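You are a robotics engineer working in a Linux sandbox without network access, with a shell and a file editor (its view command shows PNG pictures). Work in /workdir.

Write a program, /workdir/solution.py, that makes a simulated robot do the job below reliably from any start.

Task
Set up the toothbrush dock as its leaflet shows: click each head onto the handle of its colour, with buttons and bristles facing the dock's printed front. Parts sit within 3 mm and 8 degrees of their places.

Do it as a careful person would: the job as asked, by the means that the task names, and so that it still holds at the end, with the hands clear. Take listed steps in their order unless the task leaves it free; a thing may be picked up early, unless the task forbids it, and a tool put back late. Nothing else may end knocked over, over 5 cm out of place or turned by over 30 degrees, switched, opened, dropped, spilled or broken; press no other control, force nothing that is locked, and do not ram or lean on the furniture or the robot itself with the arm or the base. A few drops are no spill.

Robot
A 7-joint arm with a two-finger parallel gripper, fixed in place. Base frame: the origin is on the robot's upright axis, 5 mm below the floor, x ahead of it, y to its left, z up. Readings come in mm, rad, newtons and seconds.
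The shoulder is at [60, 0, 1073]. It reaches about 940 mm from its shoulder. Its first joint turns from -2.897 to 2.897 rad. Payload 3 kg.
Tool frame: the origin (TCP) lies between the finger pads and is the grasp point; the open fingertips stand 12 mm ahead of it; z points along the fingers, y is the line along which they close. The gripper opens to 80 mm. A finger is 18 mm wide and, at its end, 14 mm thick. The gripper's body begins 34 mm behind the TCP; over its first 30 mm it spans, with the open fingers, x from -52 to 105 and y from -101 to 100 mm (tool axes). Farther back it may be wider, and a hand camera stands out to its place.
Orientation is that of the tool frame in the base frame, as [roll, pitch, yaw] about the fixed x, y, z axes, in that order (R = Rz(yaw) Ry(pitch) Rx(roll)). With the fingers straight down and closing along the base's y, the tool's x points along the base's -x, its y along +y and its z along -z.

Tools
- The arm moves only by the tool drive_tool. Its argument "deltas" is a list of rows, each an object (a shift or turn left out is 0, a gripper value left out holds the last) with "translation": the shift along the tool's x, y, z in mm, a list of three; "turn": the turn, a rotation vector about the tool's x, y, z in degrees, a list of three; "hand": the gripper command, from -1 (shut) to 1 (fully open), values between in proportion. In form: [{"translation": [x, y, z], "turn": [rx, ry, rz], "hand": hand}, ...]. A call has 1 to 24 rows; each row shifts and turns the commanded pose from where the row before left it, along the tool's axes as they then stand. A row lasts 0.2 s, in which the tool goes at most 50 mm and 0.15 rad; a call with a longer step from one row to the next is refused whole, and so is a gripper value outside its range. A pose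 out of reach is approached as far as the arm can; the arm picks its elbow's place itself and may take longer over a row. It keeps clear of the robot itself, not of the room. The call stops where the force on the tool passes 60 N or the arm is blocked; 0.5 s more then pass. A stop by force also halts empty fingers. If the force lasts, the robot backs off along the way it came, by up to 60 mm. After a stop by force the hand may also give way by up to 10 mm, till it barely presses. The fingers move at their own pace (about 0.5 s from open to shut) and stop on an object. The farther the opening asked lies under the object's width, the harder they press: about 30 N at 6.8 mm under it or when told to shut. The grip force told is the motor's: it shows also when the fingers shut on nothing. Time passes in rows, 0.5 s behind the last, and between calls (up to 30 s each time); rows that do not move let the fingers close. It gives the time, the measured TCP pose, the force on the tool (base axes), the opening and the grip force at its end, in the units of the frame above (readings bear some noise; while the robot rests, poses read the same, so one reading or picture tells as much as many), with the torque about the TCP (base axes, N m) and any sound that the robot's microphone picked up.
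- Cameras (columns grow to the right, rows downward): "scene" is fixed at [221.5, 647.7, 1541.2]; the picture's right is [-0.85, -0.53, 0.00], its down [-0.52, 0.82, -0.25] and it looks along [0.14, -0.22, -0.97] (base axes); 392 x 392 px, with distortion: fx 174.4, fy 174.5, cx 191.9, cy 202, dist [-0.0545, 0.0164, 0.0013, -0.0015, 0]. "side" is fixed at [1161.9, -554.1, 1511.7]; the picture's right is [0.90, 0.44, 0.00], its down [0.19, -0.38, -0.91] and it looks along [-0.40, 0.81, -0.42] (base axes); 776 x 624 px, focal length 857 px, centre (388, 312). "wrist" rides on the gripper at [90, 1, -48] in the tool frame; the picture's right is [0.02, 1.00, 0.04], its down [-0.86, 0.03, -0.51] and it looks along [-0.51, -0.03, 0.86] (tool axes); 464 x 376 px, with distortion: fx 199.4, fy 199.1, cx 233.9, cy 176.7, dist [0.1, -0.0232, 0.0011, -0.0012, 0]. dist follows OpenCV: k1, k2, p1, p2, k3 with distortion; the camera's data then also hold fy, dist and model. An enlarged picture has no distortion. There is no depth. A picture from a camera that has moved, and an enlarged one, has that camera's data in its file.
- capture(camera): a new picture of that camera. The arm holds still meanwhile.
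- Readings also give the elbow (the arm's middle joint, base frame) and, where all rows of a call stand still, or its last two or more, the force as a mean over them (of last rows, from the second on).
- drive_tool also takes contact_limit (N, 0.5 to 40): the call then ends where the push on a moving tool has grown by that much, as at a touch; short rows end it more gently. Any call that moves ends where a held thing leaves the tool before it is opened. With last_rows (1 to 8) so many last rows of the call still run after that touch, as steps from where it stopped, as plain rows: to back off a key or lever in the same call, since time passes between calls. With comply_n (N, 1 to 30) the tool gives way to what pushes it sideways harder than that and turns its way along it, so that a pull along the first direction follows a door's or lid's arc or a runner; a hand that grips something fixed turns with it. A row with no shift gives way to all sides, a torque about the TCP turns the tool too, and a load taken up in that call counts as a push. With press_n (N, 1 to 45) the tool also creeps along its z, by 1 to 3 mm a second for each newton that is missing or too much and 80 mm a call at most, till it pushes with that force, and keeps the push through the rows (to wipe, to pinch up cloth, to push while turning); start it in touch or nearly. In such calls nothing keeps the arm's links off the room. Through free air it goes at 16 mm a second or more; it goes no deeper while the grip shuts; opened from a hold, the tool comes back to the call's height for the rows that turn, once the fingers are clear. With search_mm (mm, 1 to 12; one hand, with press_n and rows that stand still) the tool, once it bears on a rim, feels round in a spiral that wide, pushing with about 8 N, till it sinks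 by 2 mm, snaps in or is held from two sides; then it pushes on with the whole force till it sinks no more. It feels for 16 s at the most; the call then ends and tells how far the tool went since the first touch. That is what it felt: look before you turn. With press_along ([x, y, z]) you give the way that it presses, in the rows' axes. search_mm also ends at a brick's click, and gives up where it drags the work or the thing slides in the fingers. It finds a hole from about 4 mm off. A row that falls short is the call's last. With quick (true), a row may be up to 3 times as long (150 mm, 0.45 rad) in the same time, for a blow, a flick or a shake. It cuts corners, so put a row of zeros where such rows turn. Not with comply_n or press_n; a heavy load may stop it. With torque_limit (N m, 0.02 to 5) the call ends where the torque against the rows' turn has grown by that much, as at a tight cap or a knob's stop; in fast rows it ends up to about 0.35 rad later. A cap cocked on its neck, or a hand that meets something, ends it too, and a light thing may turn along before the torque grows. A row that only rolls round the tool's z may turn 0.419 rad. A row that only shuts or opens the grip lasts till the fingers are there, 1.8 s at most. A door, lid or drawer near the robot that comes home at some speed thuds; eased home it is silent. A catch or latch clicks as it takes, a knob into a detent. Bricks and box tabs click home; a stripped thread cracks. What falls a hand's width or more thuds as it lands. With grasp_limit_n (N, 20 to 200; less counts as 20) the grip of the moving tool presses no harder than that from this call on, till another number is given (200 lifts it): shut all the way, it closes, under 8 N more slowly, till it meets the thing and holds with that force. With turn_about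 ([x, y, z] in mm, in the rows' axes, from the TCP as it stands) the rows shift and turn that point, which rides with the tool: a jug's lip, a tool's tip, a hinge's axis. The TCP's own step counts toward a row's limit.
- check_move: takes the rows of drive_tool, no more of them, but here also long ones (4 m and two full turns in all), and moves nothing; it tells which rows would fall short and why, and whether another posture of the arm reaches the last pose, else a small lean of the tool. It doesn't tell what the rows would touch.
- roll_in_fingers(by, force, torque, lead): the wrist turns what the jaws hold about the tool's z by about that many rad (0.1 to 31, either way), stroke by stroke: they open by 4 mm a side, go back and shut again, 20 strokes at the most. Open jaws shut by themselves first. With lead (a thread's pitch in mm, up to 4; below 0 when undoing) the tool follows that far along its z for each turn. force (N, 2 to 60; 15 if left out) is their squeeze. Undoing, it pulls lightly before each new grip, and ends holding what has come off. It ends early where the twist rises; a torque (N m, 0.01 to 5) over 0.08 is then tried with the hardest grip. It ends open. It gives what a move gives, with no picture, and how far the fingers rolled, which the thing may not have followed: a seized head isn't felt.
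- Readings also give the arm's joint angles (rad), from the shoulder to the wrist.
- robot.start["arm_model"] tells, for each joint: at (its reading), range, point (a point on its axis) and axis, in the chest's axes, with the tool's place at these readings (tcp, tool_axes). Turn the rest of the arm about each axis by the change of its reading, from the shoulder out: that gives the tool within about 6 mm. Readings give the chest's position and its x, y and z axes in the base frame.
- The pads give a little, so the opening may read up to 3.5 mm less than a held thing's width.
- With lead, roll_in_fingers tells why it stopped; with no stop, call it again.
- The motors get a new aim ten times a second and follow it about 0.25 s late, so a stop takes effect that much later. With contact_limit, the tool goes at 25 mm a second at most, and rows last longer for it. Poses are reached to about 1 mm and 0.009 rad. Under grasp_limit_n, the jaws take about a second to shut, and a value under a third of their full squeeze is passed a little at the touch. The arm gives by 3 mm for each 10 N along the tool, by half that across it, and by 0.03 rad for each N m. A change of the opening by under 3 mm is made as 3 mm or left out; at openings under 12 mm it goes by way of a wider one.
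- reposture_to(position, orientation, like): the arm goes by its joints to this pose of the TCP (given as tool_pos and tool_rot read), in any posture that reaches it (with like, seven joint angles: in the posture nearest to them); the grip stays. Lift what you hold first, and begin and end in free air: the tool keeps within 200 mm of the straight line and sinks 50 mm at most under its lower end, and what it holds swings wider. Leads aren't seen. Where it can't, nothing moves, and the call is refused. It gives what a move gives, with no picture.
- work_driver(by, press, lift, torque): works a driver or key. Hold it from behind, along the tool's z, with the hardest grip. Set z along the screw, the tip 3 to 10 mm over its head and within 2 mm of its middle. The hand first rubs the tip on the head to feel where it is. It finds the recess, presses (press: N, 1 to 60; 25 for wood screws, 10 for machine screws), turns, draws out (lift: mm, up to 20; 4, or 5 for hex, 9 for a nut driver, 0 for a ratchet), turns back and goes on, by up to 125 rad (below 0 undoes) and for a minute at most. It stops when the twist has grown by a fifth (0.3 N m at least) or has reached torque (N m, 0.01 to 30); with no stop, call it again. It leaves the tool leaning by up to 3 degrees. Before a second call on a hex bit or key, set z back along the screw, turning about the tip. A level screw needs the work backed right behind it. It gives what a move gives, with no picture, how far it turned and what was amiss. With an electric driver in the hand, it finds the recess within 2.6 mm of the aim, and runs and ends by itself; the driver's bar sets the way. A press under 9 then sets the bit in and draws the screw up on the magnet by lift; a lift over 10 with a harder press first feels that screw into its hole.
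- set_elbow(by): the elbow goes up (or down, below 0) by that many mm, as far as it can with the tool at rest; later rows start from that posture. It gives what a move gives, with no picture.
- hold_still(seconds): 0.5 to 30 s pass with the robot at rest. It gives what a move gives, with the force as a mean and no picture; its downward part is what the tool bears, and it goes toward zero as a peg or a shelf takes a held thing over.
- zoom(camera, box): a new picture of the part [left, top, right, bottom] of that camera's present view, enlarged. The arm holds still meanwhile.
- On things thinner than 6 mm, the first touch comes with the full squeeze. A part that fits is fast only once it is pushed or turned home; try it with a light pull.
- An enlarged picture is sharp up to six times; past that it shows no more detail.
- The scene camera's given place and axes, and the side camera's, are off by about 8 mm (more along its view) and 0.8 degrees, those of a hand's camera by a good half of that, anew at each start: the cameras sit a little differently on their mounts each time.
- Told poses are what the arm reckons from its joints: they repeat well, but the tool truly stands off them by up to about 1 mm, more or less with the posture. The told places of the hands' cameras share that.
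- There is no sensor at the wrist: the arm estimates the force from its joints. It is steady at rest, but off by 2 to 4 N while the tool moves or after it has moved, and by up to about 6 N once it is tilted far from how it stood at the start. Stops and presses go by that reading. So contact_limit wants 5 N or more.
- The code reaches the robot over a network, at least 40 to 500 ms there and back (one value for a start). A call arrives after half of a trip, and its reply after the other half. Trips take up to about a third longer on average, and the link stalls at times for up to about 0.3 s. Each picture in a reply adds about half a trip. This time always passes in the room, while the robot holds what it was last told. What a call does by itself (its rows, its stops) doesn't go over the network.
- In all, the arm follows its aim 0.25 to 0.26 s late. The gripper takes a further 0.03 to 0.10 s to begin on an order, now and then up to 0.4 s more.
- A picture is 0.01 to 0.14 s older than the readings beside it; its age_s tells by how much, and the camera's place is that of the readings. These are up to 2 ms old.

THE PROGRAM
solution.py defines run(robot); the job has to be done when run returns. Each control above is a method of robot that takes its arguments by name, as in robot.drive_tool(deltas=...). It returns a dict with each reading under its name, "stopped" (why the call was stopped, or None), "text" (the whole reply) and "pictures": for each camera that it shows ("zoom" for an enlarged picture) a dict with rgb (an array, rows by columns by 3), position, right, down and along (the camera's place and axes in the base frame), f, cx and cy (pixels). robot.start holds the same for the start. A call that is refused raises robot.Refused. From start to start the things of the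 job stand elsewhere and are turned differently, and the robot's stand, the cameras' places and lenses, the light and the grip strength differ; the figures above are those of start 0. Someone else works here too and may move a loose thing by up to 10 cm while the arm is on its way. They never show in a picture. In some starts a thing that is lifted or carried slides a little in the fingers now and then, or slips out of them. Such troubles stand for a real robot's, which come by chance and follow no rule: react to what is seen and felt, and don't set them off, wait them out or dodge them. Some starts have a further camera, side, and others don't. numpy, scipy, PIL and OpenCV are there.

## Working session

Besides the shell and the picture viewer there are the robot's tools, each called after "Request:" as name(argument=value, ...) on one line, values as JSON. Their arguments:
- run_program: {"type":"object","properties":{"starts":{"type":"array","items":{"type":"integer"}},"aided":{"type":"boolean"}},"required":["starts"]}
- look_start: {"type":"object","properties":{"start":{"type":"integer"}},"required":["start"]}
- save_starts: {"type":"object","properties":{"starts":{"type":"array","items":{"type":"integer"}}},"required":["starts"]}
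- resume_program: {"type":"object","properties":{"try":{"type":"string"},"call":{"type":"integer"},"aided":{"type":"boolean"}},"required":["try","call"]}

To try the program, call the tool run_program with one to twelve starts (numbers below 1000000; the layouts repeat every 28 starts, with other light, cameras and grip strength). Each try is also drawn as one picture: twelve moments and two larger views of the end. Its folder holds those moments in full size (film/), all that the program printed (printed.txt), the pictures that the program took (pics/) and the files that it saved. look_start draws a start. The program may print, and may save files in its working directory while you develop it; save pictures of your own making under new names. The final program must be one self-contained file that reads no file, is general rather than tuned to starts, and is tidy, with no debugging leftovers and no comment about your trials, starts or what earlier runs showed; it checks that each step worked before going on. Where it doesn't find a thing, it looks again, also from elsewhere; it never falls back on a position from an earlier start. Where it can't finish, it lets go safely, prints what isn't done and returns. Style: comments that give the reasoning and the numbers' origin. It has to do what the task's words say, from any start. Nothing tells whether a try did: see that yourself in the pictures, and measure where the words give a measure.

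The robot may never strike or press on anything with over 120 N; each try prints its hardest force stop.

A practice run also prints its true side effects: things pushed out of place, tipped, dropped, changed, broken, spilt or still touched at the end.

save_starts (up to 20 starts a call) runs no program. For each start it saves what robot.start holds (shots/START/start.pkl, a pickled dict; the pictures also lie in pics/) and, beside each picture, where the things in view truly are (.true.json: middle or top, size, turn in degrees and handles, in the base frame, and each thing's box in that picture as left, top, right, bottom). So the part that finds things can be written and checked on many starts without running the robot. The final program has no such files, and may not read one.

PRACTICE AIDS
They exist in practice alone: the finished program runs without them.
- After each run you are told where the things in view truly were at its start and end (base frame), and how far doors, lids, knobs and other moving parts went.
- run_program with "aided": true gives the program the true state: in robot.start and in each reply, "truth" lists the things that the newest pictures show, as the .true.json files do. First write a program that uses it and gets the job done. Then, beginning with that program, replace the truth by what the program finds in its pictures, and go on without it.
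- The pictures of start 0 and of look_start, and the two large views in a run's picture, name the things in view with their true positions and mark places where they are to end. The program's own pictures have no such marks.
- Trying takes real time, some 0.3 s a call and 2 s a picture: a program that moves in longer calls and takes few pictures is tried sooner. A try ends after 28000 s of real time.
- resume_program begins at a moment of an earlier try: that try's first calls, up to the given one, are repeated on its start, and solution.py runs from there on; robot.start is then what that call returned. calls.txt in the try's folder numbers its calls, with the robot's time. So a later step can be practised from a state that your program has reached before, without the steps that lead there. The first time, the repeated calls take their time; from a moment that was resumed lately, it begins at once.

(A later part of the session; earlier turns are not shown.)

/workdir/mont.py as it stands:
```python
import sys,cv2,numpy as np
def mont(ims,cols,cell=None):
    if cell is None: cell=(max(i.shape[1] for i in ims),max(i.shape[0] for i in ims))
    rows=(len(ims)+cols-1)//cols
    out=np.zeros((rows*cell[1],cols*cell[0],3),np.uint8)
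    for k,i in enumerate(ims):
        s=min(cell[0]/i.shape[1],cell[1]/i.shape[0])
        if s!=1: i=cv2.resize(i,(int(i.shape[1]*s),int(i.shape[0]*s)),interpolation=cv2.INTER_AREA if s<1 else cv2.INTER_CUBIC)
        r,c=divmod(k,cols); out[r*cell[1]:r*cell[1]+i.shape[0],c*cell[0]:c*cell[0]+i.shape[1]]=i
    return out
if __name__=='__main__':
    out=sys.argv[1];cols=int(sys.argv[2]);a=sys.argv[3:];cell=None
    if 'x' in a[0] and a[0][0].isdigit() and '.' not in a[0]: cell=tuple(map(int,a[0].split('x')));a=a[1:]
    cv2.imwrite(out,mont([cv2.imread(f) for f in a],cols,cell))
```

Request:
run_program(starts=[5], aided=true)

```text
start 5: the program ran to its end; ended at 72 s after 59 calls; force stops 0; side effects: none; picture: runs/003_start5/film.png
truly, at the start (base frame, mm): toothbrush dock middle [664.0, 219.0, 841.0], turned -56.0 degrees; teal toothbrush handle middle [471.0, 558.0, 897.0], turned -99.0 degrees; pink toothbrush handle middle [426.0, 605.0, 897.0], turned -112.0 degrees; yellow brush head middle [326.0, 535.0, 856.0], turned 161.0 degrees; yellow brush head middle [356.0, 499.0, 856.0], turned -3.0 degrees; clear brush cover middle [493.0, 498.0, 864.0], turned -170.0 degrees; floss box middle [474.0, 398.0, 844.0], turned -77.0 degrees; toothpaste tube middle [510.0, 367.0, 880.0], turned -174.0 degrees; rinse cup middle [578.0, 432.0, 859.0], turned -125.0 degrees; teal brush head middle [405.0, 456.0, 856.0], turned -61.0 degrees; pink brush head middle [445.0, 429.0, 856.0], turned -136.0 degrees; toothbrush tray middle [464.0, 488.0, 827.0], turned -47.0 degrees; tumbler middle [709.0, 500.0, 865.0], turned -37.0 degrees
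truly, at the end (base frame, mm): toothbrush dock middle [664.0, 219.0, 841.0], turned -56.0 degrees; teal toothbrush handle middle [471.0, 558.0, 897.0], turned -99.0 degrees; pink toothbrush handle middle [426.0, 605.0, 897.0], turned -112.0 degrees; yellow brush head middle [326.0, 535.0, 856.0], turned 161.0 degrees; yellow brush head middle [356.0, 499.0, 856.0], turned -3.0 degrees; clear brush cover middle [493.0, 498.0, 864.0], turned -170.0 degrees; floss box middle [474.0, 398.0, 844.0], turned -77.0 degrees; toothpaste tube middle [510.0, 367.0, 880.0], turned -174.0 degrees; rinse cup middle [578.0, 432.0, 859.0], turned -125.0 degrees; teal brush head middle [405.0, 456.0, 856.0], turned -61.0 degrees; pink brush head middle [445.0, 429.0, 856.0], turned -136.0 degrees; toothbrush tray middle [464.0, 488.0, 827.0], turned -47.0 degrees; tumbler middle [709.0, 500.0, 865.0], turned -37.0 degrees; printer power key middle [843.0, 323.0, 861.0], slid to -0.0 (shut 0.0, open 2.0); next name key middle [845.0, 289.0, 861.0], slid to -0.0 (shut 0.0, open 2.0); print key middle [847.0, 255.0, 861.0], slid to -0.0 (shut 0.0, open 2.0)
truly, parts that move: printer power key slides from 0 (shut) to 2 (open) mm: -0 at the start, -0 to -0 on the way, -0 at the end; next name key slides from 0 (shut) to 2 (open) mm: -0 at the start, -0 to -0 on the way, -0 at the end; print key slides from 0 (shut) to 2 (open) mm: -0 at the start, -0 to -0 on the way, -0 at the end
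 pose from here)', 'truth': [{'name': 'toothbrush dock', 'centre': [664.0, 219.0, 841.0], 'size': [326.0, 116.0, 48.0], 'yaw': -56.0, 'tilt': 0, 'foot_top_z': [817.0, 865.0]}, {'name': 'teal toothbrush handle', 'centre': [471.0, 558.0, 897.0], 'size': [29.0, 30.0, 151.0], 'yaw': -99.0, 'tilt': 0, 'foot_top_z': [821.0, 972.0]}, {'name': 'pink toothbrush handle', 'centre': [426.0, 605.0, 897.0], 'size': [29.0, 30.0, 151.0], 'yaw': -112.0, 'tilt': 0, 'foot_top_z': [821.0, 972.0]}, {'name': 'yellow brush head', 'centre': [326.0, 535.0, 856.0], 'size': [15.0, 17.0, 70.0], 'yaw': 161.0, 'tilt': 0, 'foot_top_z': [821.0, 891.0]}, {'name': 'yellow brush head', 'centre': [356.0, 499.0, 856.0], 'size': [15.0, 17.0, 70.0], 'yaw': -3.0, 'tilt': 0, 'foot_top_z': [821.0, 891.0]}, {'name': 'clear brush cover', 'centre': [493.0, 498.0, 864.0], 'size': [60.0, 35.0, 86.0], 'yaw': -170.0, 'tilt': 0, 'foot_top_z': [821.0, 907.0]}, {'name': 'floss box', 'centre': [474.0, 398.0, 844.0], 'size': [40.0, 17.0, 46.0], 'yaw': -77.0, 'tilt': 0, 'foot_top_z': [821.0, 867.0]}, {'name': 'toothpaste tube', 'centre': [510.0, 367.0, 880.0], 'size': [42.0, 27.0, 118.0], 'yaw': -174.0, 'tilt': 0, 'foot_top_z': [821.0, 939.0]}, {'name': 'rinse cup', 'centre': [578.0, 432.0, 859.0], 'size': [60.0, 60.0, 76.0], 'yaw': -125.0, 'tilt': 0, 'foot_top_z': [821.0, 897.0]}, {'name': 'teal brush head', 'centre': [405.0, 456.0, 856.0], 'size': [15.0, 17.0, 70.0], 'yaw': -61.0, 'tilt': 0, 'foot_top_z': [821.0, 891.0]}, {'name': 'pink brush head', 'centre': [445.0, 429.0, 856.0], 'size': [15.0, 17.0, 70.0], 'yaw': -136.0, 'tilt': 0, 'foot_top_z': [821.0, 891.0]}, {'name': 'toothbrush tray', 'centre': [464.0, 488.0, 827.0], 'size': [294.0, 189.0, 21.0], 'yaw': -47.0, 'tilt': 0, 'foot_top_z': [817.0, 838.0]}, {'name': 'tumbler',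 'centre': [709.0, 500.0, 865.0], 'size': [85.0, 83.0, 96.0], 'yaw': -37.0, 'tilt': 0, 'foot_top_z': [817.0, 913.0]}, {'name': 'printer power key', 'centre': [843.0, 323.0, 861.0], 'handles': [[843.0, 323.0, 863.0]], 'moves': 'slides', 'axis': [0.0, 0.0, -1.0], 'now': -0.0, 'shut_open': [0.0, 2.0]}, {'name': 'next name key', 'centre': [845.0, 289.0, 861.0], 'handles': [[845.0, 289.0, 863.0]], 'moves': 'slides', 'axis': [0.0, 0.0, -1.0], 'now': -0.0, 'shut_open': [0.0, 2.0]}, {'name': 'print key', 'centre': [847.0, 255.0, 861.0], 'handles': [[847.0, 255.0, 863.0]], 'moves': 'slides', 'axis': [0.0, 0.0, -1.0], 'now': -0.0, 'shut_open': [0.0, 2.0]}], 'pictures': {}}
0.034664154052734375
```

```bash
cd /workdir; grep -v -E '^(chest|elbow|moment|force|t:|tool_|finger|width|joint)' runs/003_start5/printed.txt | cut -c1-400; P=runs/003_start5/pics; ls $P/*.png; python3 mont.py v/a.png 3 620x500 $(ls $P/*zoom.png)
```

```text
/workdir/runs/003_start5 2
106.05895407671602 [  876.7 -1221.8  1084.3]
go err [ 0.  -0.3  0.3] [0.4 4.3 4.3] [0.5, 0.4, -0.9] 79.9
mean force: [0.1, 0.27, -0.86]
go err [ 0.   0.1 -0.1] [ 0.4 -1.5 -3.1] [-0.3, 1.8, -0.9] 79.9
mean force: [-0.34, 1.69, -0.88]
go err [-0.1  0.1 -0.1] [ 0.4 -1.5 -3.1] [-0.3, 1.6, -0.8] 19.7
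mean force: [-0.33, 1.67, -0.86]
go err [-1.4 -1.8 -0.3] [  -7.2    4.2 2121.5] [1.1, 1.3, 0.2] 19.7
mean force: [1.1, 1.29, 0.25]
go err [-1.4 -1.8 -0.3] [  -7.2    4.2 2121.5] [1.1, 1.3, 0.2] 19.7
go err [-1.4 -1.8 -0.3] [  -7.2    4.2 2121.5] [1.2, 1.3, 0.3] 19.7
go err [-1.4 -1.8 -0.3] [  -7.2    4.2 2121.5] [1.1, 1.4, 0.3] 19.7
go err [-1.4 -1.8 -0.3] [  -7.2    4.2 2121.5] [1.1, 1.4, 0.3] 19.7
go err [-1.4 -1.8 -0.3] [  -7.2    4.2 2121.5] [1.0, 1.3, 0.3] 19.7
[0, 0, 0] 29.4 [428.6, 328.2, 1199.7] [3.135, 0.002, 0.831] [1.1, 1.3, 0.2]
[0, 0, 0] 30.5 [428.5, 328.2, 1199.7] [3.135, 0.002, 0.831] [1.1, 1.3, 0.3]
[0.3, 0, 0] 31.6 [429.6, 328.4, 1199.5] [3.135, 0.002, 0.831] [0.8, 1.1, 0.5]
[0.3, 0, 0] 32.7 [429.5, 328.3, 1199.6] [3.135, 0.002, 0.831] [0.7, 1.1, 0.5]
[0.3, 0, 0] 33.8 [429.5, 328.4, 1199.6] [3.135, 0.002, 0.831] [0.8, 1.1, 0.5]
[0.3, 0, 0] 34.9 [429.5, 328.4, 1199.6] [3.135, 0.002, 0.831] [0.9, 1.1, 0.5]
[-0.3, 0, 0] 36.0 [429.5, 328.4, 1199.6] [3.135, 0.002, 0.831] [0.9, 1.2, 0.5]
[-0.3, 0, 0] 37.1 [429.5, 328.4, 1199.6] [3.135, 0.002, 0.831] [0.9, 1.1, 0.5]
[-0.3, 0, 0] 38.3 [429.5, 328.4, 1199.6] [3.135, 0.002, 0.831] [0.9, 1.2, 0.5]
[-0.3, 0, 0] 39.4 [429.5, 328.4, 1199.6] [3.135, 0.002, 0.831] [0.9, 1.2, 0.5]
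[0, 0.5, 0] 40.5 [429.5, 328.3, 1199.6] [3.135, 0.002, 0.831] [0.9, 1.1, 0.5]
[0, 0.5, 0] 41.6 [429.7, 327.7, 1199.5] [3.135, 0.002, 0.831] [1.3, 1.7, 0.8]
[0, 0.5, 0] 42.7 [429.8, 327.6, 1199.6] [3.135, 0.002, 0.831] [1.4, 1.7, 0.9]
[0, -0.5, 0] 43.8 [429.8, 327.6, 1199.6] [3.135, 0.002, 0.831] [1.5, 1.7, 0.9]
[0, -0.5, 0] 44.9 [429.5, 328.6, 1199.6] [3.135, 0.002, 0.831] [1.9, 1.7, 0.6]
[0, -0.5, 0] 46.0 [429.5, 328.5, 1199.6] [3.135, 0.002, 0.831] [1.8, 1.6, 0.7]
[0, 0, 1] 47.1 [428.6, 328.1, 1198.7] [3.135, 0.002, 0.831] [1.7, 1.1, 0.9]
[0, 0, 1] 48.2 [428.5, 328.1, 1197.4] [3.135, 0.002, 0.831] [2.0, 1.2, 0.8]
[0, 0, 5] 49.3 [428.6, 328.1, 1192.7] [3.135, 0.002, 0.831] [1.8, 1.6, 1.4]
[0, 0, 5] 50.4 [429.2, 327.8, 1187.8] [3.136, 0.002, 0.831] [1.0, 1.2, 0.1]
[0, 0, -5] 51.5 [428.6, 328.0, 1192.7] [3.135, 0.001, 0.831] [0.9, 1.3, 0.8]
[0, 0, -5] 52.6 [428.7, 328.5, 1197.8] [3.135, 0.001, 0.833] [1.4, 0.5, 0.2]
go err [-0.3 -1.8  0. ] [-6.7 -1.5 -5. ] [0.9, -0.2, 0.9] 19.7
go err [ 0.5  0.  -0.6] [ 0.5 -2.  -0. ] [1.4, 0.5, -0.1] 19.7
go err [-0.6 -0.4  0.7] [-0.4  7.9 -0. ] [0.7, 1.8, -0.6] 19.7
go err [ 0.5  0.  -0.3] [ 0.1 -1.1 -0. ] [0.4, 1.6, -0.6] 19.7

go err [ 0.4 -0.4  0.7] [ 1.9 -0.1 -0. ] [0.1, 1.1, 1.1] 19.7
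go err [-1.2  0.4 -0.7] [ 0.1 -1.1 -0. ] [0.2, 1.1, 0.9] 19.7
go err [ 1.  -0.3  0.8] [ 1.9 -0.1 -0. ] [0.2, 0.9, -0.3] 19.7
go err [-0.5  0.1 -0.7] [ 0.1 -1.1 -0. ] [0.0, 0.7, 0.1] 19.7

go err [0.3 0.2 0.1] [-3.6  3.8  2. ] [1.5, 0.3, 2.4] 19.7
go err [0.4 0.7 0.4] [-2.8 -3.8  1.4] [1.0, -0.4, 2.0] 19.7
go err [ 0.  -0.1  0.3] [ 3.  -2.7 -4. ] [0.2, 1.1, 2.0] 19.7
go err [-0.3 -0.2 -1. ] [ 3.  -2.7 -4. ] [0.5, 0.9, 2.1] 19.7

{'stopped': None, 'text': 'would fall short: row 1 (row 1: joint 2 at its end (1 is at the shoulder); short by 56.0 mm and 0.0 rad; no clear posture reaches the last pose from here)', 'would fall short': 'row 1 (row 1: joint 2 at its end (1 is at the shoulder); short by 56.0 mm and 0.0 rad; no clear posture reaches the last pose from here)', 'truth': [{'name': 'toothbrush dock', 'centre': [664.0, 
0.034664154052734375
runs/003_start5/pics/000_scene.png
runs/003_start5/pics/000_side.png
runs/003_start5/pics/000_wrist.png
runs/003_start5/pics/003_zoom.png
runs/003_start5/pics/004_zoom.png
runs/003_start5/pics/008_zoom.png
runs/003_start5/pics/009_zoom.png
runs/003_start5/pics/013_zoom.png
runs/003_start5/pics/014_zoom.png
runs/003_start5/pics/019_zoom.png
runs/003_start5/pics/020_zoom.png
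runs/003_start5/pics/021_wrist.png
runs/003_start5/pics/022_zoom.png
```

View /workdir/v/a.png

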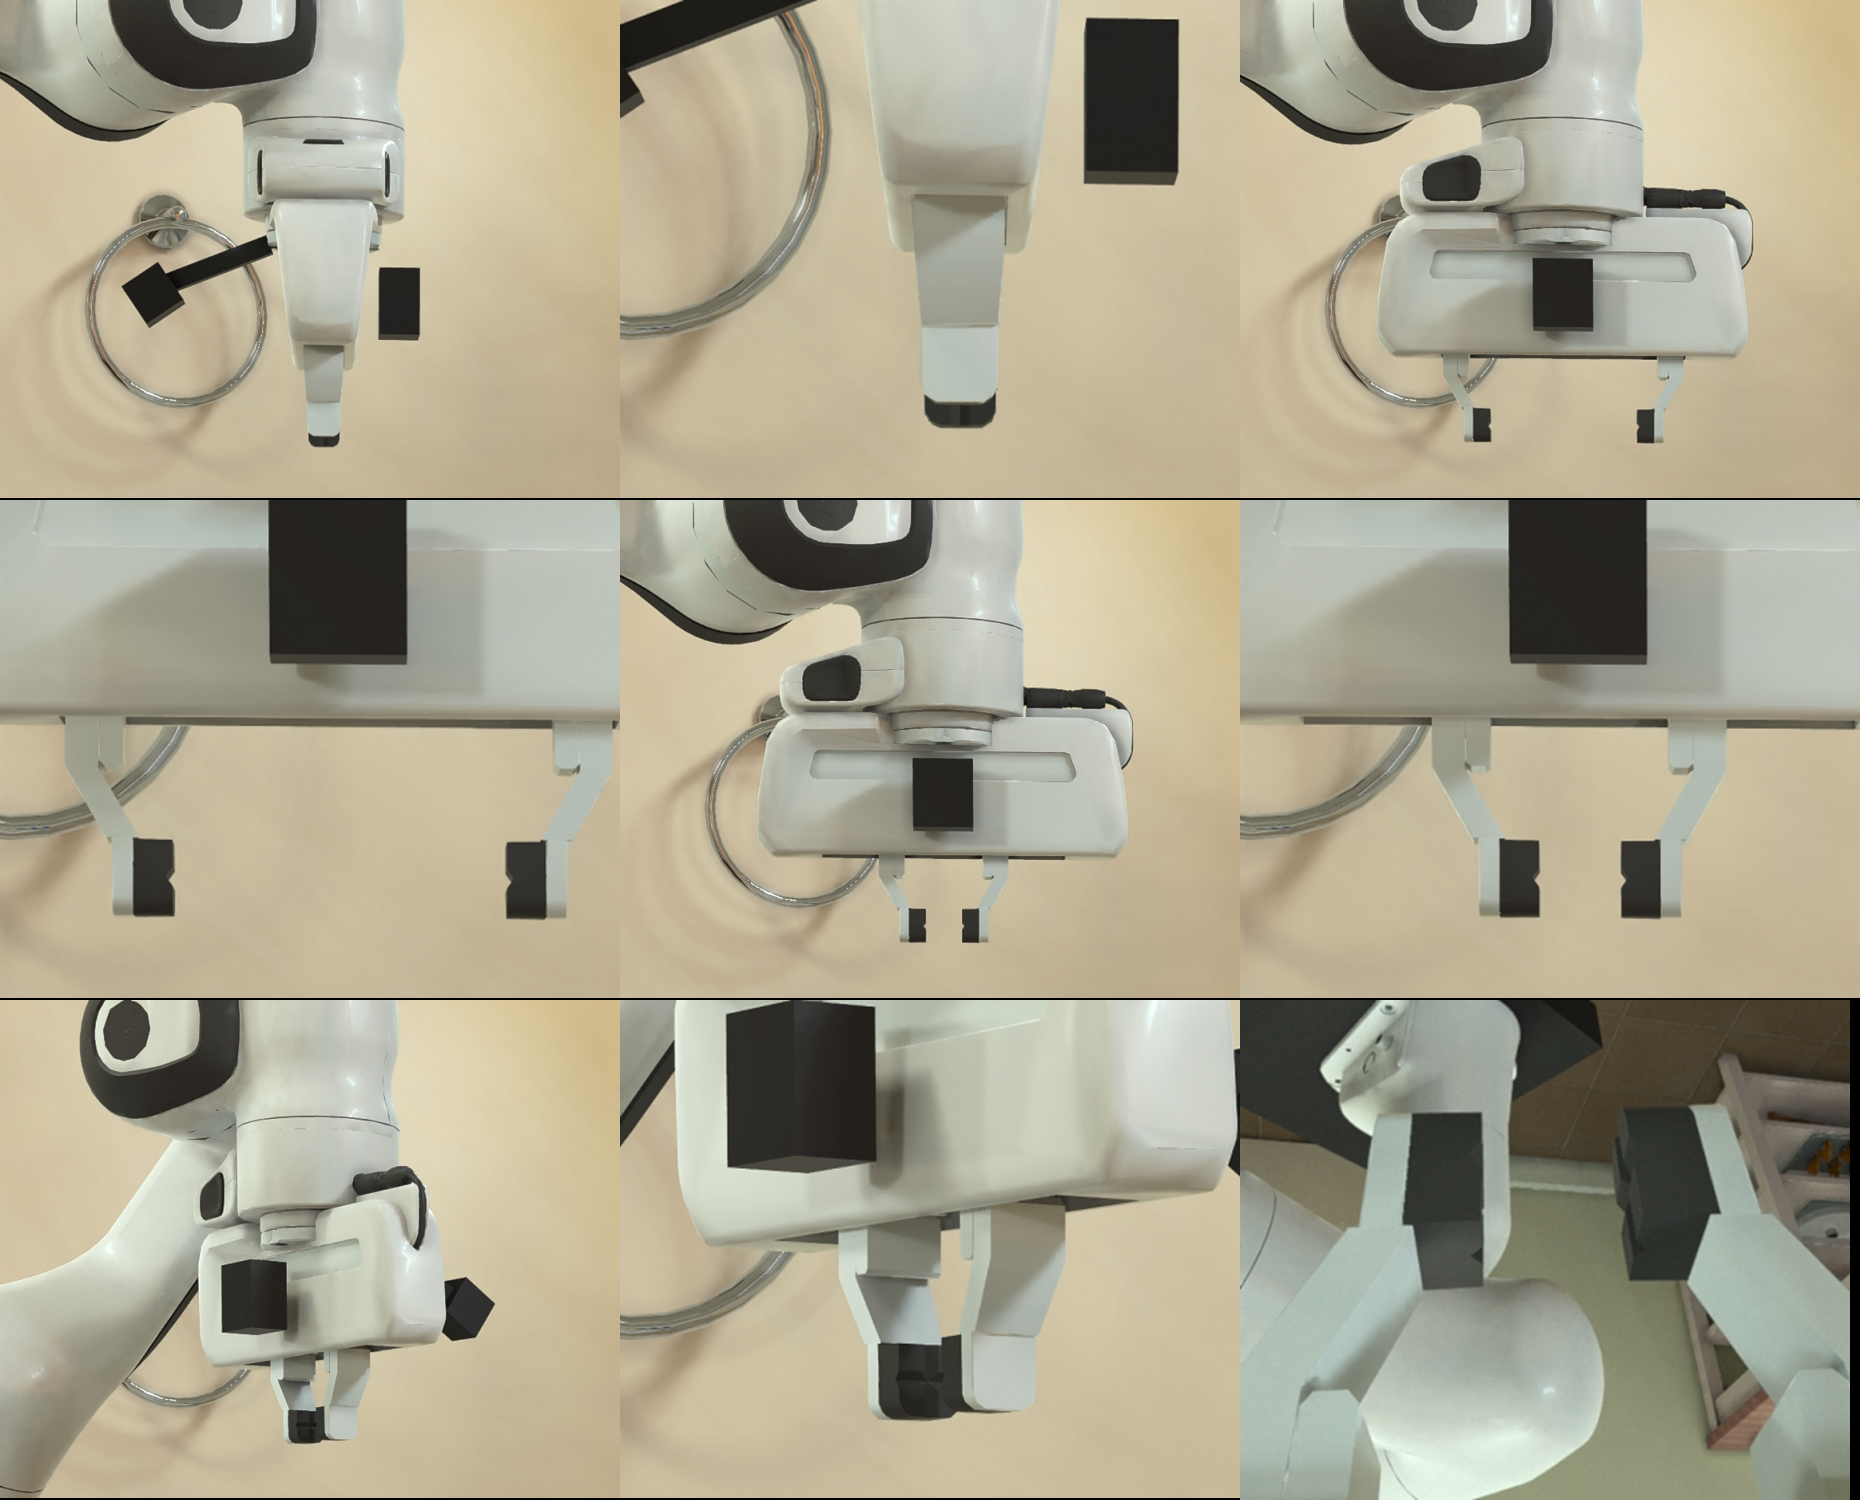

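```bash
cd /workdir; mkdir -p src
cat > src/xbase.py <<'E'
import numpy as np, json, os, time, pickle
from scipy.spatial.transform import Rotation as Ro
def Rz(d): return Ro.from_euler('z',d,degrees=True).as_matrix()
def down(yaw,tilt=0):
    return Rz(yaw)@Ro.from_euler('y',-tilt,degrees=True).as_matrix()@np.diag([-1.,1,-1])
class X:
    def __init__(s,robot): s.robot=robot; s.r=robot.start; w=robot.start['pictures']['wrist']; p,R=s.pose(); s.cp=R.T@(w['position']-p); s.cR=R.T@np.array([w['right'],w['down'],w['along']]).T; s.w=w; s.log=[]
    def pose(s): return np.array(s.r['tool_pos'],float),Ro.from_euler('xyz',s.r['tool_rot']).as_matrix()
    def split(s,p,R):
        z=R[:,2]; a=np.cross([0,0,-1.],z); n=np.linalg.norm(a); sw=a/max(n,1e-9)*np.arctan2(n,-z[2])
        x=Ro.from_rotvec(-sw).apply(R[:,0]); az=np.degrees(np.arctan2(p[1],p[0]-60))+45
        return sw,(np.degrees(np.arctan2(-x[1],-x[0]))-az+180)%360-180+az
    def go(s,p,R,hand=None,**kw):
        p=np.array(p,float);p0,R0=s.pose(); s0,y0=s.split(p0,R0); s1,y1=s.split(p,R)
        n=int(max(np.linalg.norm(p-p0)/40,(np.linalg.norm(s1-s0)+abs(np.radians(y1-y0)))/0.14))+1
        rows=[];Rp=R0
        for i in range(1,n+1):
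            Ri=Ro.from_rotvec(s0+(s1-s0)*i/n).as_matrix()@down(y0+(y1-y0)*i/n)
            rows.append({'translation':(Rp.T@(p-p0)/n).tolist(),'turn':Ro.from_matrix(Rp.T@Ri).as_rotvec(degrees=True).tolist()});Rp=Ri
            if hand is not None: rows[-1]['hand']=hand
        for k in range(0,n,24): s.r=s.robot.drive_tool(deltas=rows[k:k+24],**kw)
        p1,R1=s.pose()
        print('go err',np.round(p1-p,1),np.round(Ro.from_matrix(R1@R.T).as_rotvec()*1000,0),s.r['force'],s.r['width'],s.r['stopped'])
    def zoom(s,P,half):
        p,R=s.pose(); d=s.cR.T@(R.T@(np.array(P)-p)-s.cp); c=s.w; x=d[:2]/d[2]; r2=x@x; x=x*(1+c['dist'][0]*r2+c['dist'][1]*r2*r2)
        u,v=x*c['f']+[c['cx'],c['cy']]; h=half*c['f']/d[2]
        return s.robot.zoom(camera='wrist',box=[max(0,u-h),max(0,v-h*.8),min(464,u+h),min(376,v+h*.8)])
    def fixed(s,cam,P,half):
        c=s.robot.start['pictures'][cam]
        d=np.array(P)-c['position']; z=d@c['along']; u=c['cx']+c['f']*(d@c['right'])/z; v=c['cy']+c['f']*(d@c['down'])/z; h=half*c['f']/z
        return s.robot.zoom(camera=cam,box=[u-h,v-h*.8,u+h,v+h*.8])
    def aim(s,P,yaw,tilt,dist):
        R=down(yaw,tilt); return np.array(P)-R@(s.cp+s.cR[:,2]*dist),R
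E
cat > src/x1.py <<'E'
def run(robot):
    x=X(robot)
    T={t['name']:t for t in robot.start['truth']}
    dk=T['toothbrush dock']; D=np.array(dk['centre']); y=dk['yaw']+90; Rd=Rz(dk['yaw'])
    x.go(D+[0,0,200],down(y))
    for d in [[0,0,0]]+[[.3,0,0]]*6+[[-.3,0,0]]*6+[[0,.3,0]]*6+[[0,-.3,0]]*6+[[0,0,.3]]*4+[[0,0,-.3]]*4+[[0,0,3]]*4+[[0,0,-3]]*4+[[0,0,3]]*4:
        x.r=robot.drive_tool(deltas=[{'translation':d}]); p,R=x.pose(); print(d,np.round(down(y).T@(p-D-[0,0,200]),1),x.r['tool_rot'],x.r['force'],x.r['joint angles'])
    for dy,t,dist,off in ((0,-20,260,0),(0,10,260,0),(-70,-10,270,0),(0,-10,270,0),(70,-15,270,0),(170,-20,270,0),(30,0,260,0)):
        x.go(*x.aim(D,y+dy,t,dist)); x.zoom(D,190); x.zoom(D+Rd@[90,0,0],85); x.zoom(D+Rd@[-60,0,0],100)
    P=D+Rd@[80,0,0]
    for dy,t,dist in ((0,0,170),(0,30,190),(0,50,220)):
        x.go(*x.aim(P+[0,0,20],y+dy,t,dist)); x.zoom(P,75);x.zoom(D+Rd@[70,25,10],40); x.zoom(D+Rd@[-50,0,0],100)
    x.go(x.pose()[0]+[0,0,200],down(y,30))
    tr=T['toothbrush tray']; C=np.array(tr['centre']); y=tr['yaw']+90
    for t,dist in ((45,330),(-30,300)):
        x.go(*x.aim(C+[0,0,50],y,t,dist))
        for t in robot.start['truth']:
            if any(k in t['name'] for k in('head','handle','cover','floss','tube','cup')):
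                x.zoom(t['centre'],t['size'][2]*0.7)
E
cat src/xbase.py src/x1.py > solution.py
```

```text
(no output)
```

Request:
run_program(starts=[5], aided=true)

```text
start 5: the program ran to its end; ended at 119 s after 109 calls; force stops 0; side effects: none; picture: runs/004_start5/film.png
truly, at the start (base frame, mm): toothbrush dock middle [664.0, 219.0, 841.0], turned -56.0 degrees; teal toothbrush handle middle [471.0, 558.0, 897.0], turned -99.0 degrees; pink toothbrush handle middle [426.0, 605.0, 897.0], turned -112.0 degrees; yellow brush head middle [326.0, 535.0, 856.0], turned 161.0 degrees; yellow brush head middle [356.0, 499.0, 856.0], turned -3.0 degrees; clear brush cover middle [493.0, 498.0, 864.0], turned -170.0 degrees; floss box middle [474.0, 398.0, 844.0], turned -77.0 degrees; toothpaste tube middle [510.0, 367.0, 880.0], turned -174.0 degrees; rinse cup middle [578.0, 432.0, 859.0], turned -125.0 degrees; teal brush head middle [405.0, 456.0, 856.0], turned -61.0 degrees; pink brush head middle [445.0, 429.0, 856.0], turned -136.0 degrees; toothbrush tray middle [464.0, 488.0, 827.0], turned -47.0 degrees; tumbler middle [709.0, 500.0, 865.0], turned -37.0 degrees
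truly, at the end (base frame, mm): toothbrush dock middle [664.0, 219.0, 841.0], turned -56.0 degrees; teal toothbrush handle middle [471.0, 558.0, 897.0], turned -99.0 degrees; pink toothbrush handle middle [426.0, 605.0, 897.0], turned -112.0 degrees; yellow brush head middle [326.0, 535.0, 856.0], turned 161.0 degrees; yellow brush head middle [356.0, 499.0, 856.0], turned -3.0 degrees; clear brush cover middle [493.0, 498.0, 864.0], turned -170.0 degrees; floss box middle [474.0, 398.0, 844.0], turned -77.0 degrees; toothpaste tube middle [510.0, 367.0, 880.0], turned -174.0 degrees; rinse cup middle [578.0, 432.0, 859.0], turned -125.0 degrees; teal brush head middle [405.0, 456.0, 856.0], turned -61.0 degrees; pink brush head middle [445.0, 429.0, 856.0], turned -136.0 degrees; toothbrush tray middle [464.0, 488.0, 827.0], turned -47.0 degrees; tumbler middle [709.0, 500.0, 865.0], turned -37.0 degrees; left drawer middle [613.0, 322.0, 671.0], slid to 0.0 (shut 0.0, open 340.0); scale middle [630.0, 682.0, 826.0], turned -101.0 degrees
truly, parts that move: print key slides from 0 (shut) to 2 (open) mm: -0 at the start, -0 to -0 on the way, -0 at the end; next name key slides from 0 (shut) to 2 (open) mm: -0 at the start, -0 to -0 on the way, -0 at the end; printer power key slides from 0 (shut) to 2 (open) mm: -0 at the start, -0 to -0 on the way, -0 at the end; tape cover turns from 0 (shut) to 115 (open) degrees: -0 at the start, -0 to -0 on the way, -0 at the end; left drawer slides from 0 (shut) to 340 (open) mm: 0 at the start, 0 to 0 on the way, 0 at the end
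] [0.473, 0.311, -0.141, 1.735, 0.051, 1.098, -0.276]
[0, 0, -0.3] [0.5 0.3 0.6] [3.14, 0.0, -2.55] [-0.2, 1.7, 0.4] [0.473, 0.311, -0.141, 1.735, 0.051, 1.098, -0.276]
[0, 0, -0.3] [ 0.4  0.5 -0.3] [3.14, 0.0, -2.55] [-0.2, 1.2, 0.3] [0.473, 0.311, -0.141, 1.735, 0.051, 1.1, -0.276]
[0, 0, 3] [0.3 0.6 2.9] [3.14, 0.0, -2.55] [-0.1, 1.3, 0.4] [0.473, 0.314, -0.14, 1.738, 0.051, 1.093, -0.276]
[0, 0, 3] [0.6 0.6 6. ] [3.14, 0.0, -2.55] [-0.7, 0.2, 0.5] [0.473, 0.316, -0.14, 1.742, 0.051, 1.087, -0.276]
[0, 0, 3] [0.4 0.5 8.9] [3.14, 0.0, -2.55] [0.1, 0.8, 0.3] [0.473, 0.318, -0.14, 1.747, 0.052, 1.08, -0.276]
[0, 0, 3] [ 0.4  0.6 11.6] [3.14, 0.0, -2.55] [0.3, 0.8, 0.5] [0.471, 0.321, -0.138, 1.751, 0.052, 1.073, -0.276]
[0, 0, -3] [0.4 0.6 9.1] [3.14, 0.0, -2.55] [0.4, 0.8, -0.2] [0.471, 0.318, -0.138, 1.747, 0.052, 1.079, -0.276]
[0, 0, -3] [-0.7  0.4  5.4] [3.14, 0.002, -2.55] [-0.5, 1.3, 0.6] [0.471, 0.318, -0.138, 1.738, 0.051, 1.087, -0.276]
[0, 0, -3] [-0.2  0.5  2.8] [3.14, 0.002, -2.55] [-1.2, 1.7, 1.0] [0.471, 0.314, -0.138, 1.737, 0.051, 1.093, -0.276]
[0, 0, -3] [0.2 0.5 0.2] [3.14, 0.0, -2.55] [-1.0, 1.2, 1.6] [0.471, 0.312, -0.138, 1.733, 0.051, 1.1, -0.276]
[0, 0, 3] [ 0.1 -0.2  2.7] [3.14, 0.0, -2.55] [-0.7, 1.4, 1.5] [0.469, 0.314, -0.138, 1.737, 0.051, 1.094, -0.276]
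[0, 0, 3] [-0.   0.6  6. ] [3.14, 0.0, -2.55] [-0.3, 1.1, 2.0] [0.469, 0.318, -0.138, 1.74, 0.051, 1.087, -0.276]
[0, 0, 3] [0.1 0.3 9.1] [3.14, 0.0, -2.55] [0.0, 1.4, 1.9] [0.469, 0.319, -0.136, 1.745, 0.051, 1.08, -0.276]
[0, 0, 3] [ 0.   0.5 12.2] [3.14, 0.0, -2.55] [0.5, 1.2, 1.7] [0.469, 0.323, -0.136, 1.749, 0.052, 1.073, -0.276]
go err [-0.4 -0.3  0.3] [-1. -1.  1.] [0.5, 1.5, 1.3] 79.9 None
go err [ 0.5 -0.4  0.8] [-2. -3.  2.] [0.2, -0.6, 1.5] 79.9 None
go err [ 0.4  0.7 -0.2] [ 1.  5. -7.] [0.8, -0.3, 0.0] 79.9 None
go err [ 0.1 -1.2 -0.3] [ 1. -4.  3.] [1.5, 0.5, -0.3] 79.9 None
go err [-0.3  0.7 -0.6] [-4.  3.  4.] [1.4, 1.2, 0.7] 79.9 None
go err [ 1.  -0.2  0.5] [ 7. -2.  0.] [-0.7, 0.7, 0.7] 79.9 None
go err [-1.1 -0.3 -0.1] [ 1. -2. -6.] [0.4, 0.7, -0.9] 79.9 None
go err [ 0.4 -0.2 -0.7] [-6.  9.  0.] [-0.7, 0.8, -0.6] 79.9 None
go err [-0.7 -0.4  0.7] [  3. -10.   1.] [2.1, 0.6, 1.6] 79.9 None
go err [ 0.2  1.  -0.4] [-6.  3. -0.] [0.6, -1.2, -0.5] 79.9 None
go err [ 0.6 -1.4  0.9] [ 7.  3. -1.] [1.1, 2.2, -0.4] 79.9 None
go err [-0.2 -1.2 -2. ] [-1.  0.  3.] [2.1, 0.1, 1.3] 79.9 None
go err [-123.1 -117.1 -100.3] [ 621. -660.    5.] [1.3, 2.1, 0.5] 79.9 None
```

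```bash
cd /workdir; head -47 runs/004_start5/printed.txt | cut -c1-150; P=runs/004_start5/pics; python3 mont.py v/a.png 6 309x253 $(ls $P/*zoom.png | head -30);  python3 mont.py v/b.png 5 371x304 $(ls $P/*zoom.png | tail -20)
```

```text
go err [-0.7  0.6  0.4] [ 2. -1. -2.] [0.7, 0.7, 0.3] 79.9 None
[0, 0, 0] [ 0.7 -0.3 -0.4] [3.14, 0.0, -2.55] [0.7, 0.9, 0.4] [0.473, 0.311, -0.141, 1.735, 0.051, 1.1, -0.278]
[0.3, 0, 0] [ 0.7 -0.1 -0.5] [3.14, 0.0, -2.55] [0.5, 1.1, 0.5] [0.473, 0.311, -0.141, 1.735, 0.051, 1.1, -0.278]
[0.3, 0, 0] [ 0.7 -0.1 -0.4] [3.14, 0.0, -2.55] [0.6, 1.0, 0.5] [0.473, 0.311, -0.141, 1.735, 0.051, 1.1, -0.278]
[0.3, 0, 0] [ 0.7 -0.1 -0.4] [3.14, 0.0, -2.55] [0.7, 1.0, 0.5] [0.473, 0.311, -0.141, 1.735, 0.051, 1.1, -0.278]
[0.3, 0, 0] [ 1.1  0.1 -0.3] [3.14, 0.002, -2.55] [1.5, 1.3, 0.2] [0.473, 0.307, -0.141, 1.738, 0.051, 1.098, -0.276]
[0.3, 0, 0] [ 1.2  0.1 -0.2] [3.14, 0.0, -2.55] [1.4, 1.2, 0.2] [0.473, 0.309, -0.141, 1.738, 0.051, 1.098, -0.276]
[0.3, 0, 0] [ 1.2  0.1 -0.2] [3.14, 0.0, -2.55] [1.4, 1.3, 0.2] [0.473, 0.309, -0.141, 1.738, 0.051, 1.098, -0.276]
[-0.3, 0, 0] [ 1.2  0.1 -0.2] [3.14, 0.0, -2.55] [1.3, 1.3, 0.1] [0.473, 0.309, -0.141, 1.738, 0.051, 1.098, -0.276]
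[-0.3, 0, 0] [ 1.2  0.1 -0.2] [3.14, 0.0, -2.55] [1.3, 1.3, 0.2] [0.473, 0.309, -0.141, 1.738, 0.051, 1.098, -0.276]
[-0.3, 0, 0] [ 1.2  0.1 -0.2] [3.14, 0.0, -2.55] [1.4, 1.3, 0.2] [0.473, 0.309, -0.141, 1.738, 0.051, 1.098, -0.276]
[-0.3, 0, 0] [ 1.2  0.1 -0.2] [3.14, 0.0, -2.55] [1.4, 1.3, 0.2] [0.473, 0.309, -0.141, 1.738, 0.051, 1.098, -0.276]
[-0.3, 0, 0] [ 0.2 -0.3  0. ] [3.14, 0.0, -2.55] [0.6, 1.2, 0.0] [0.473, 0.312, -0.141, 1.733, 0.051, 1.1, -0.278]
[-0.3, 0, 0] [ 0.2 -0.3 -0.1] [3.14, 0.0, -2.55] [0.7, 1.3, 0.0] [0.473, 0.311, -0.141, 1.733, 0.051, 1.1, -0.278]
[0, 0.3, 0] [-0.2  0.6  0.1] [3.14, 0.0, -2.55] [0.7, 1.2, 0.2] [0.475, 0.312, -0.141, 1.733, 0.051, 1.1, -0.276]
[0, 0.3, 0] [-0.2  0.6  0.1] [3.14, 0.0, -2.55] [0.7, 1.3, 0.2] [0.475, 0.312, -0.141, 1.733, 0.051, 1.1, -0.276]
[0, 0.3, 0] [-0.2  0.6  0.1] [3.14, 0.0, -2.55] [0.7, 1.2, 0.2] [0.475, 0.312, -0.141, 1.733, 0.051, 1.1, -0.276]
[0, 0.3, 0] [-0.2  0.6  0.1] [3.14, 0.0, -2.55] [0.8, 1.2, 0.2] [0.475, 0.312, -0.141, 1.733, 0.051, 1.1, -0.276]
[0, 0.3, 0] [-0.3  1.7 -0.1] [3.14, 0.0, -2.55] [0.5, 0.8, -0.1] [0.475, 0.312, -0.14, 1.731, 0.051, 1.1, -0.274]
[0, 0.3, 0] [ 0.6  2.  -0.2] [3.14, 0.002, -2.55] [0.6, 1.0, -0.2] [0.475, 0.309, -0.14, 1.737, 0.051, 1.098, -0.274]
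[0, -0.3, 0] [ 0.7  1.9 -0.1] [3.14, 0.0, -2.55] [0.6, 1.0, -0.1] [0.475, 0.309, -0.14, 1.737, 0.051, 1.1, -0.274]
[0, -0.3, 0] [-0.1  0.9 -0.1] [3.14, 0.0, -2.55] [0.0, 1.3, 0.1] [0.475, 0.311, -0.141, 1.733, 0.051, 1.101, -0.274]
[0, -0.3, 0] [-0.2  1.3 -0.3] [3.14, 0.0, -2.55] [-0.2, 1.1, 0.1] [0.475, 0.311, -0.14, 1.733, 0.051, 1.1, -0.274]
[0, -0.3, 0] [ 0.3  0.3 -0.3] [3.14, 0.0, -2.55] [0.1, 1.4, -0.1] [0.473, 0.311, -0.141, 1.735, 0.051, 1.1, -0.276]
[0, -0.3, 0] [ 0.2  0.4 -0.3] [3.14, 0.0, -2.55] [0.1, 1.4, -0.1] [0.473, 0.311, -0.141, 1.735, 0.051, 1.1, -0.276]
[0, -0.3, 0] [ 0.2  0.4 -0.3] [3.14, 0.0, -2.55] [0.0, 1.4, -0.1] [0.473, 0.311, -0.141, 1.735, 0.051, 1.1, -0.276]
[0, 0, 0.3] [ 0.2  0.4 -0.3] [3.14, 0.0, -2.55] [0.0, 1.4, 0.0] [0.473, 0.311, -0.141, 1.735, 0.051, 1.1, -0.276]
[0, 0, 0.3] [0.5 0.3 0.7] [3.14, 0.0, -2.55] [-0.3, 1.6, 0.6] [0.473, 0.311, -0.141, 1.735, 0.051, 1.098, -0.276]
[0, 0, 0.3] [0.5 0.3 0.6] [3.14, 0.0, -2.55] [-0.2, 1.7, 0.5] [0.473, 0.311, -0.141, 1.735, 0.051, 1.098, -0.276]
[0, 0, 0.3] [0.5 0.3 0.6] [3.14, 0.0, -2.55] [-0.3, 1.8, 0.5] [0.473, 0.311, -0.141, 1.735, 0.051, 1.098, -0.276]
[0, 0, -0.3] [0.5 0.3 0.6] [3.14, 0.0, -2.55] [-0.3, 1.7, 0.4] [0.473, 0.311, -0.141, 1.735, 0.051, 1.098, -0.276]
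[0, 0, -0.3] [0.5 0.3 0.6] [3.14, 0.0, -2.55] [-0.2, 1.8, 0.4] [0.473, 0.311, -0.141, 1.735, 0.051, 1.098, -0.276]
[0, 0, -0.3] [0.5 0.3 0.6] [3.14, 0.0, -2.55] [-0.2, 1.7, 0.4] [0.473, 0.311, -0.141, 1.735, 0.051, 1.098, -0.276]
[0, 0, -0.3] [ 0.4  0.5 -0.3] [3.14, 0.0, -2.55] [-0.2, 1.2, 0.3] [0.473, 0.311, -0.141, 1.735, 0.051, 1.1, -0.276]
[0, 0, 3] [0.3 0.6 2.9] [3.14, 0.0, -2.55] [-0.1, 1.3, 0.4] [0.473, 0.314, -0.14, 1.738, 0.051, 1.093, -0.276]
[0, 0, 3] [0.6 0.6 6. ] [3.14, 0.0, -2.55] [-0.7, 0.2, 0.5] [0.473, 0.316, -0.14, 1.742, 0.051, 1.087, -0.276]
[0, 0, 3] [0.4 0.5 8.9] [3.14, 0.0, -2.55] [0.1, 0.8, 0.3] [0.473, 0.318, -0.14, 1.747, 0.052, 1.08, -0.276]
[0, 0, 3] [ 0.4  0.6 11.6] [3.14, 0.0, -2.55] [0.3, 0.8, 0.5] [0.471, 0.321, -0.138, 1.751, 0.052, 1.073, -0.276]
[0, 0, -3] [0.4 0.6 9.1] [3.14, 0.0, -2.55] [0.4, 0.8, -0.2] [0.471, 0.318, -0.138, 1.747, 0.052, 1.079, -0.276]
[0, 0, -3] [-0.7  0.4  5.4] [3.14, 0.002, -2.55] [-0.5, 1.3, 0.6] [0.471, 0.318, -0.138, 1.738, 0.051, 1.087, -0.276]
[0, 0, -3] [-0.2  0.5  2.8] [3.14, 0.002, -2.55] [-1.2, 1.7, 1.0] [0.471, 0.314, -0.138, 1.737, 0.051, 1.093, -0.276]
[0, 0, -3] [0.2 0.5 0.2] [3.14, 0.0, -2.55] [-1.0, 1.2, 1.6] [0.471, 0.312, -0.138, 1.733, 0.051, 1.1, -0.276]
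[0, 0, 3] [ 0.1 -0.2  2.7] [3.14, 0.0, -2.55] [-0.7, 1.4, 1.5] [0.469, 0.314, -0.138, 1.737, 0.051, 1.094, -0.276]
[0, 0, 3] [-0.   0.6  6. ] [3.14, 0.0, -2.55] [-0.3, 1.1, 2.0] [0.469, 0.318, -0.138, 1.74, 0.051, 1.087, -0.276]
[0, 0, 3] [0.1 0.3 9.1] [3.14, 0.0, -2.55] [0.0, 1.4, 1.9] [0.469, 0.319, -0.136, 1.745, 0.051, 1.08, -0.276]
[0, 0, 3] [ 0.   0.5 12.2] [3.14, 0.0, -2.55] [0.5, 1.2, 1.7] [0.469, 0.323, -0.136, 1.749, 0.052, 1.073, -0.276]
go err [-0.4 -0.3  0.3] [-1. -1.  1.] [0.5, 1.5, 1.3] 79.9 None
```

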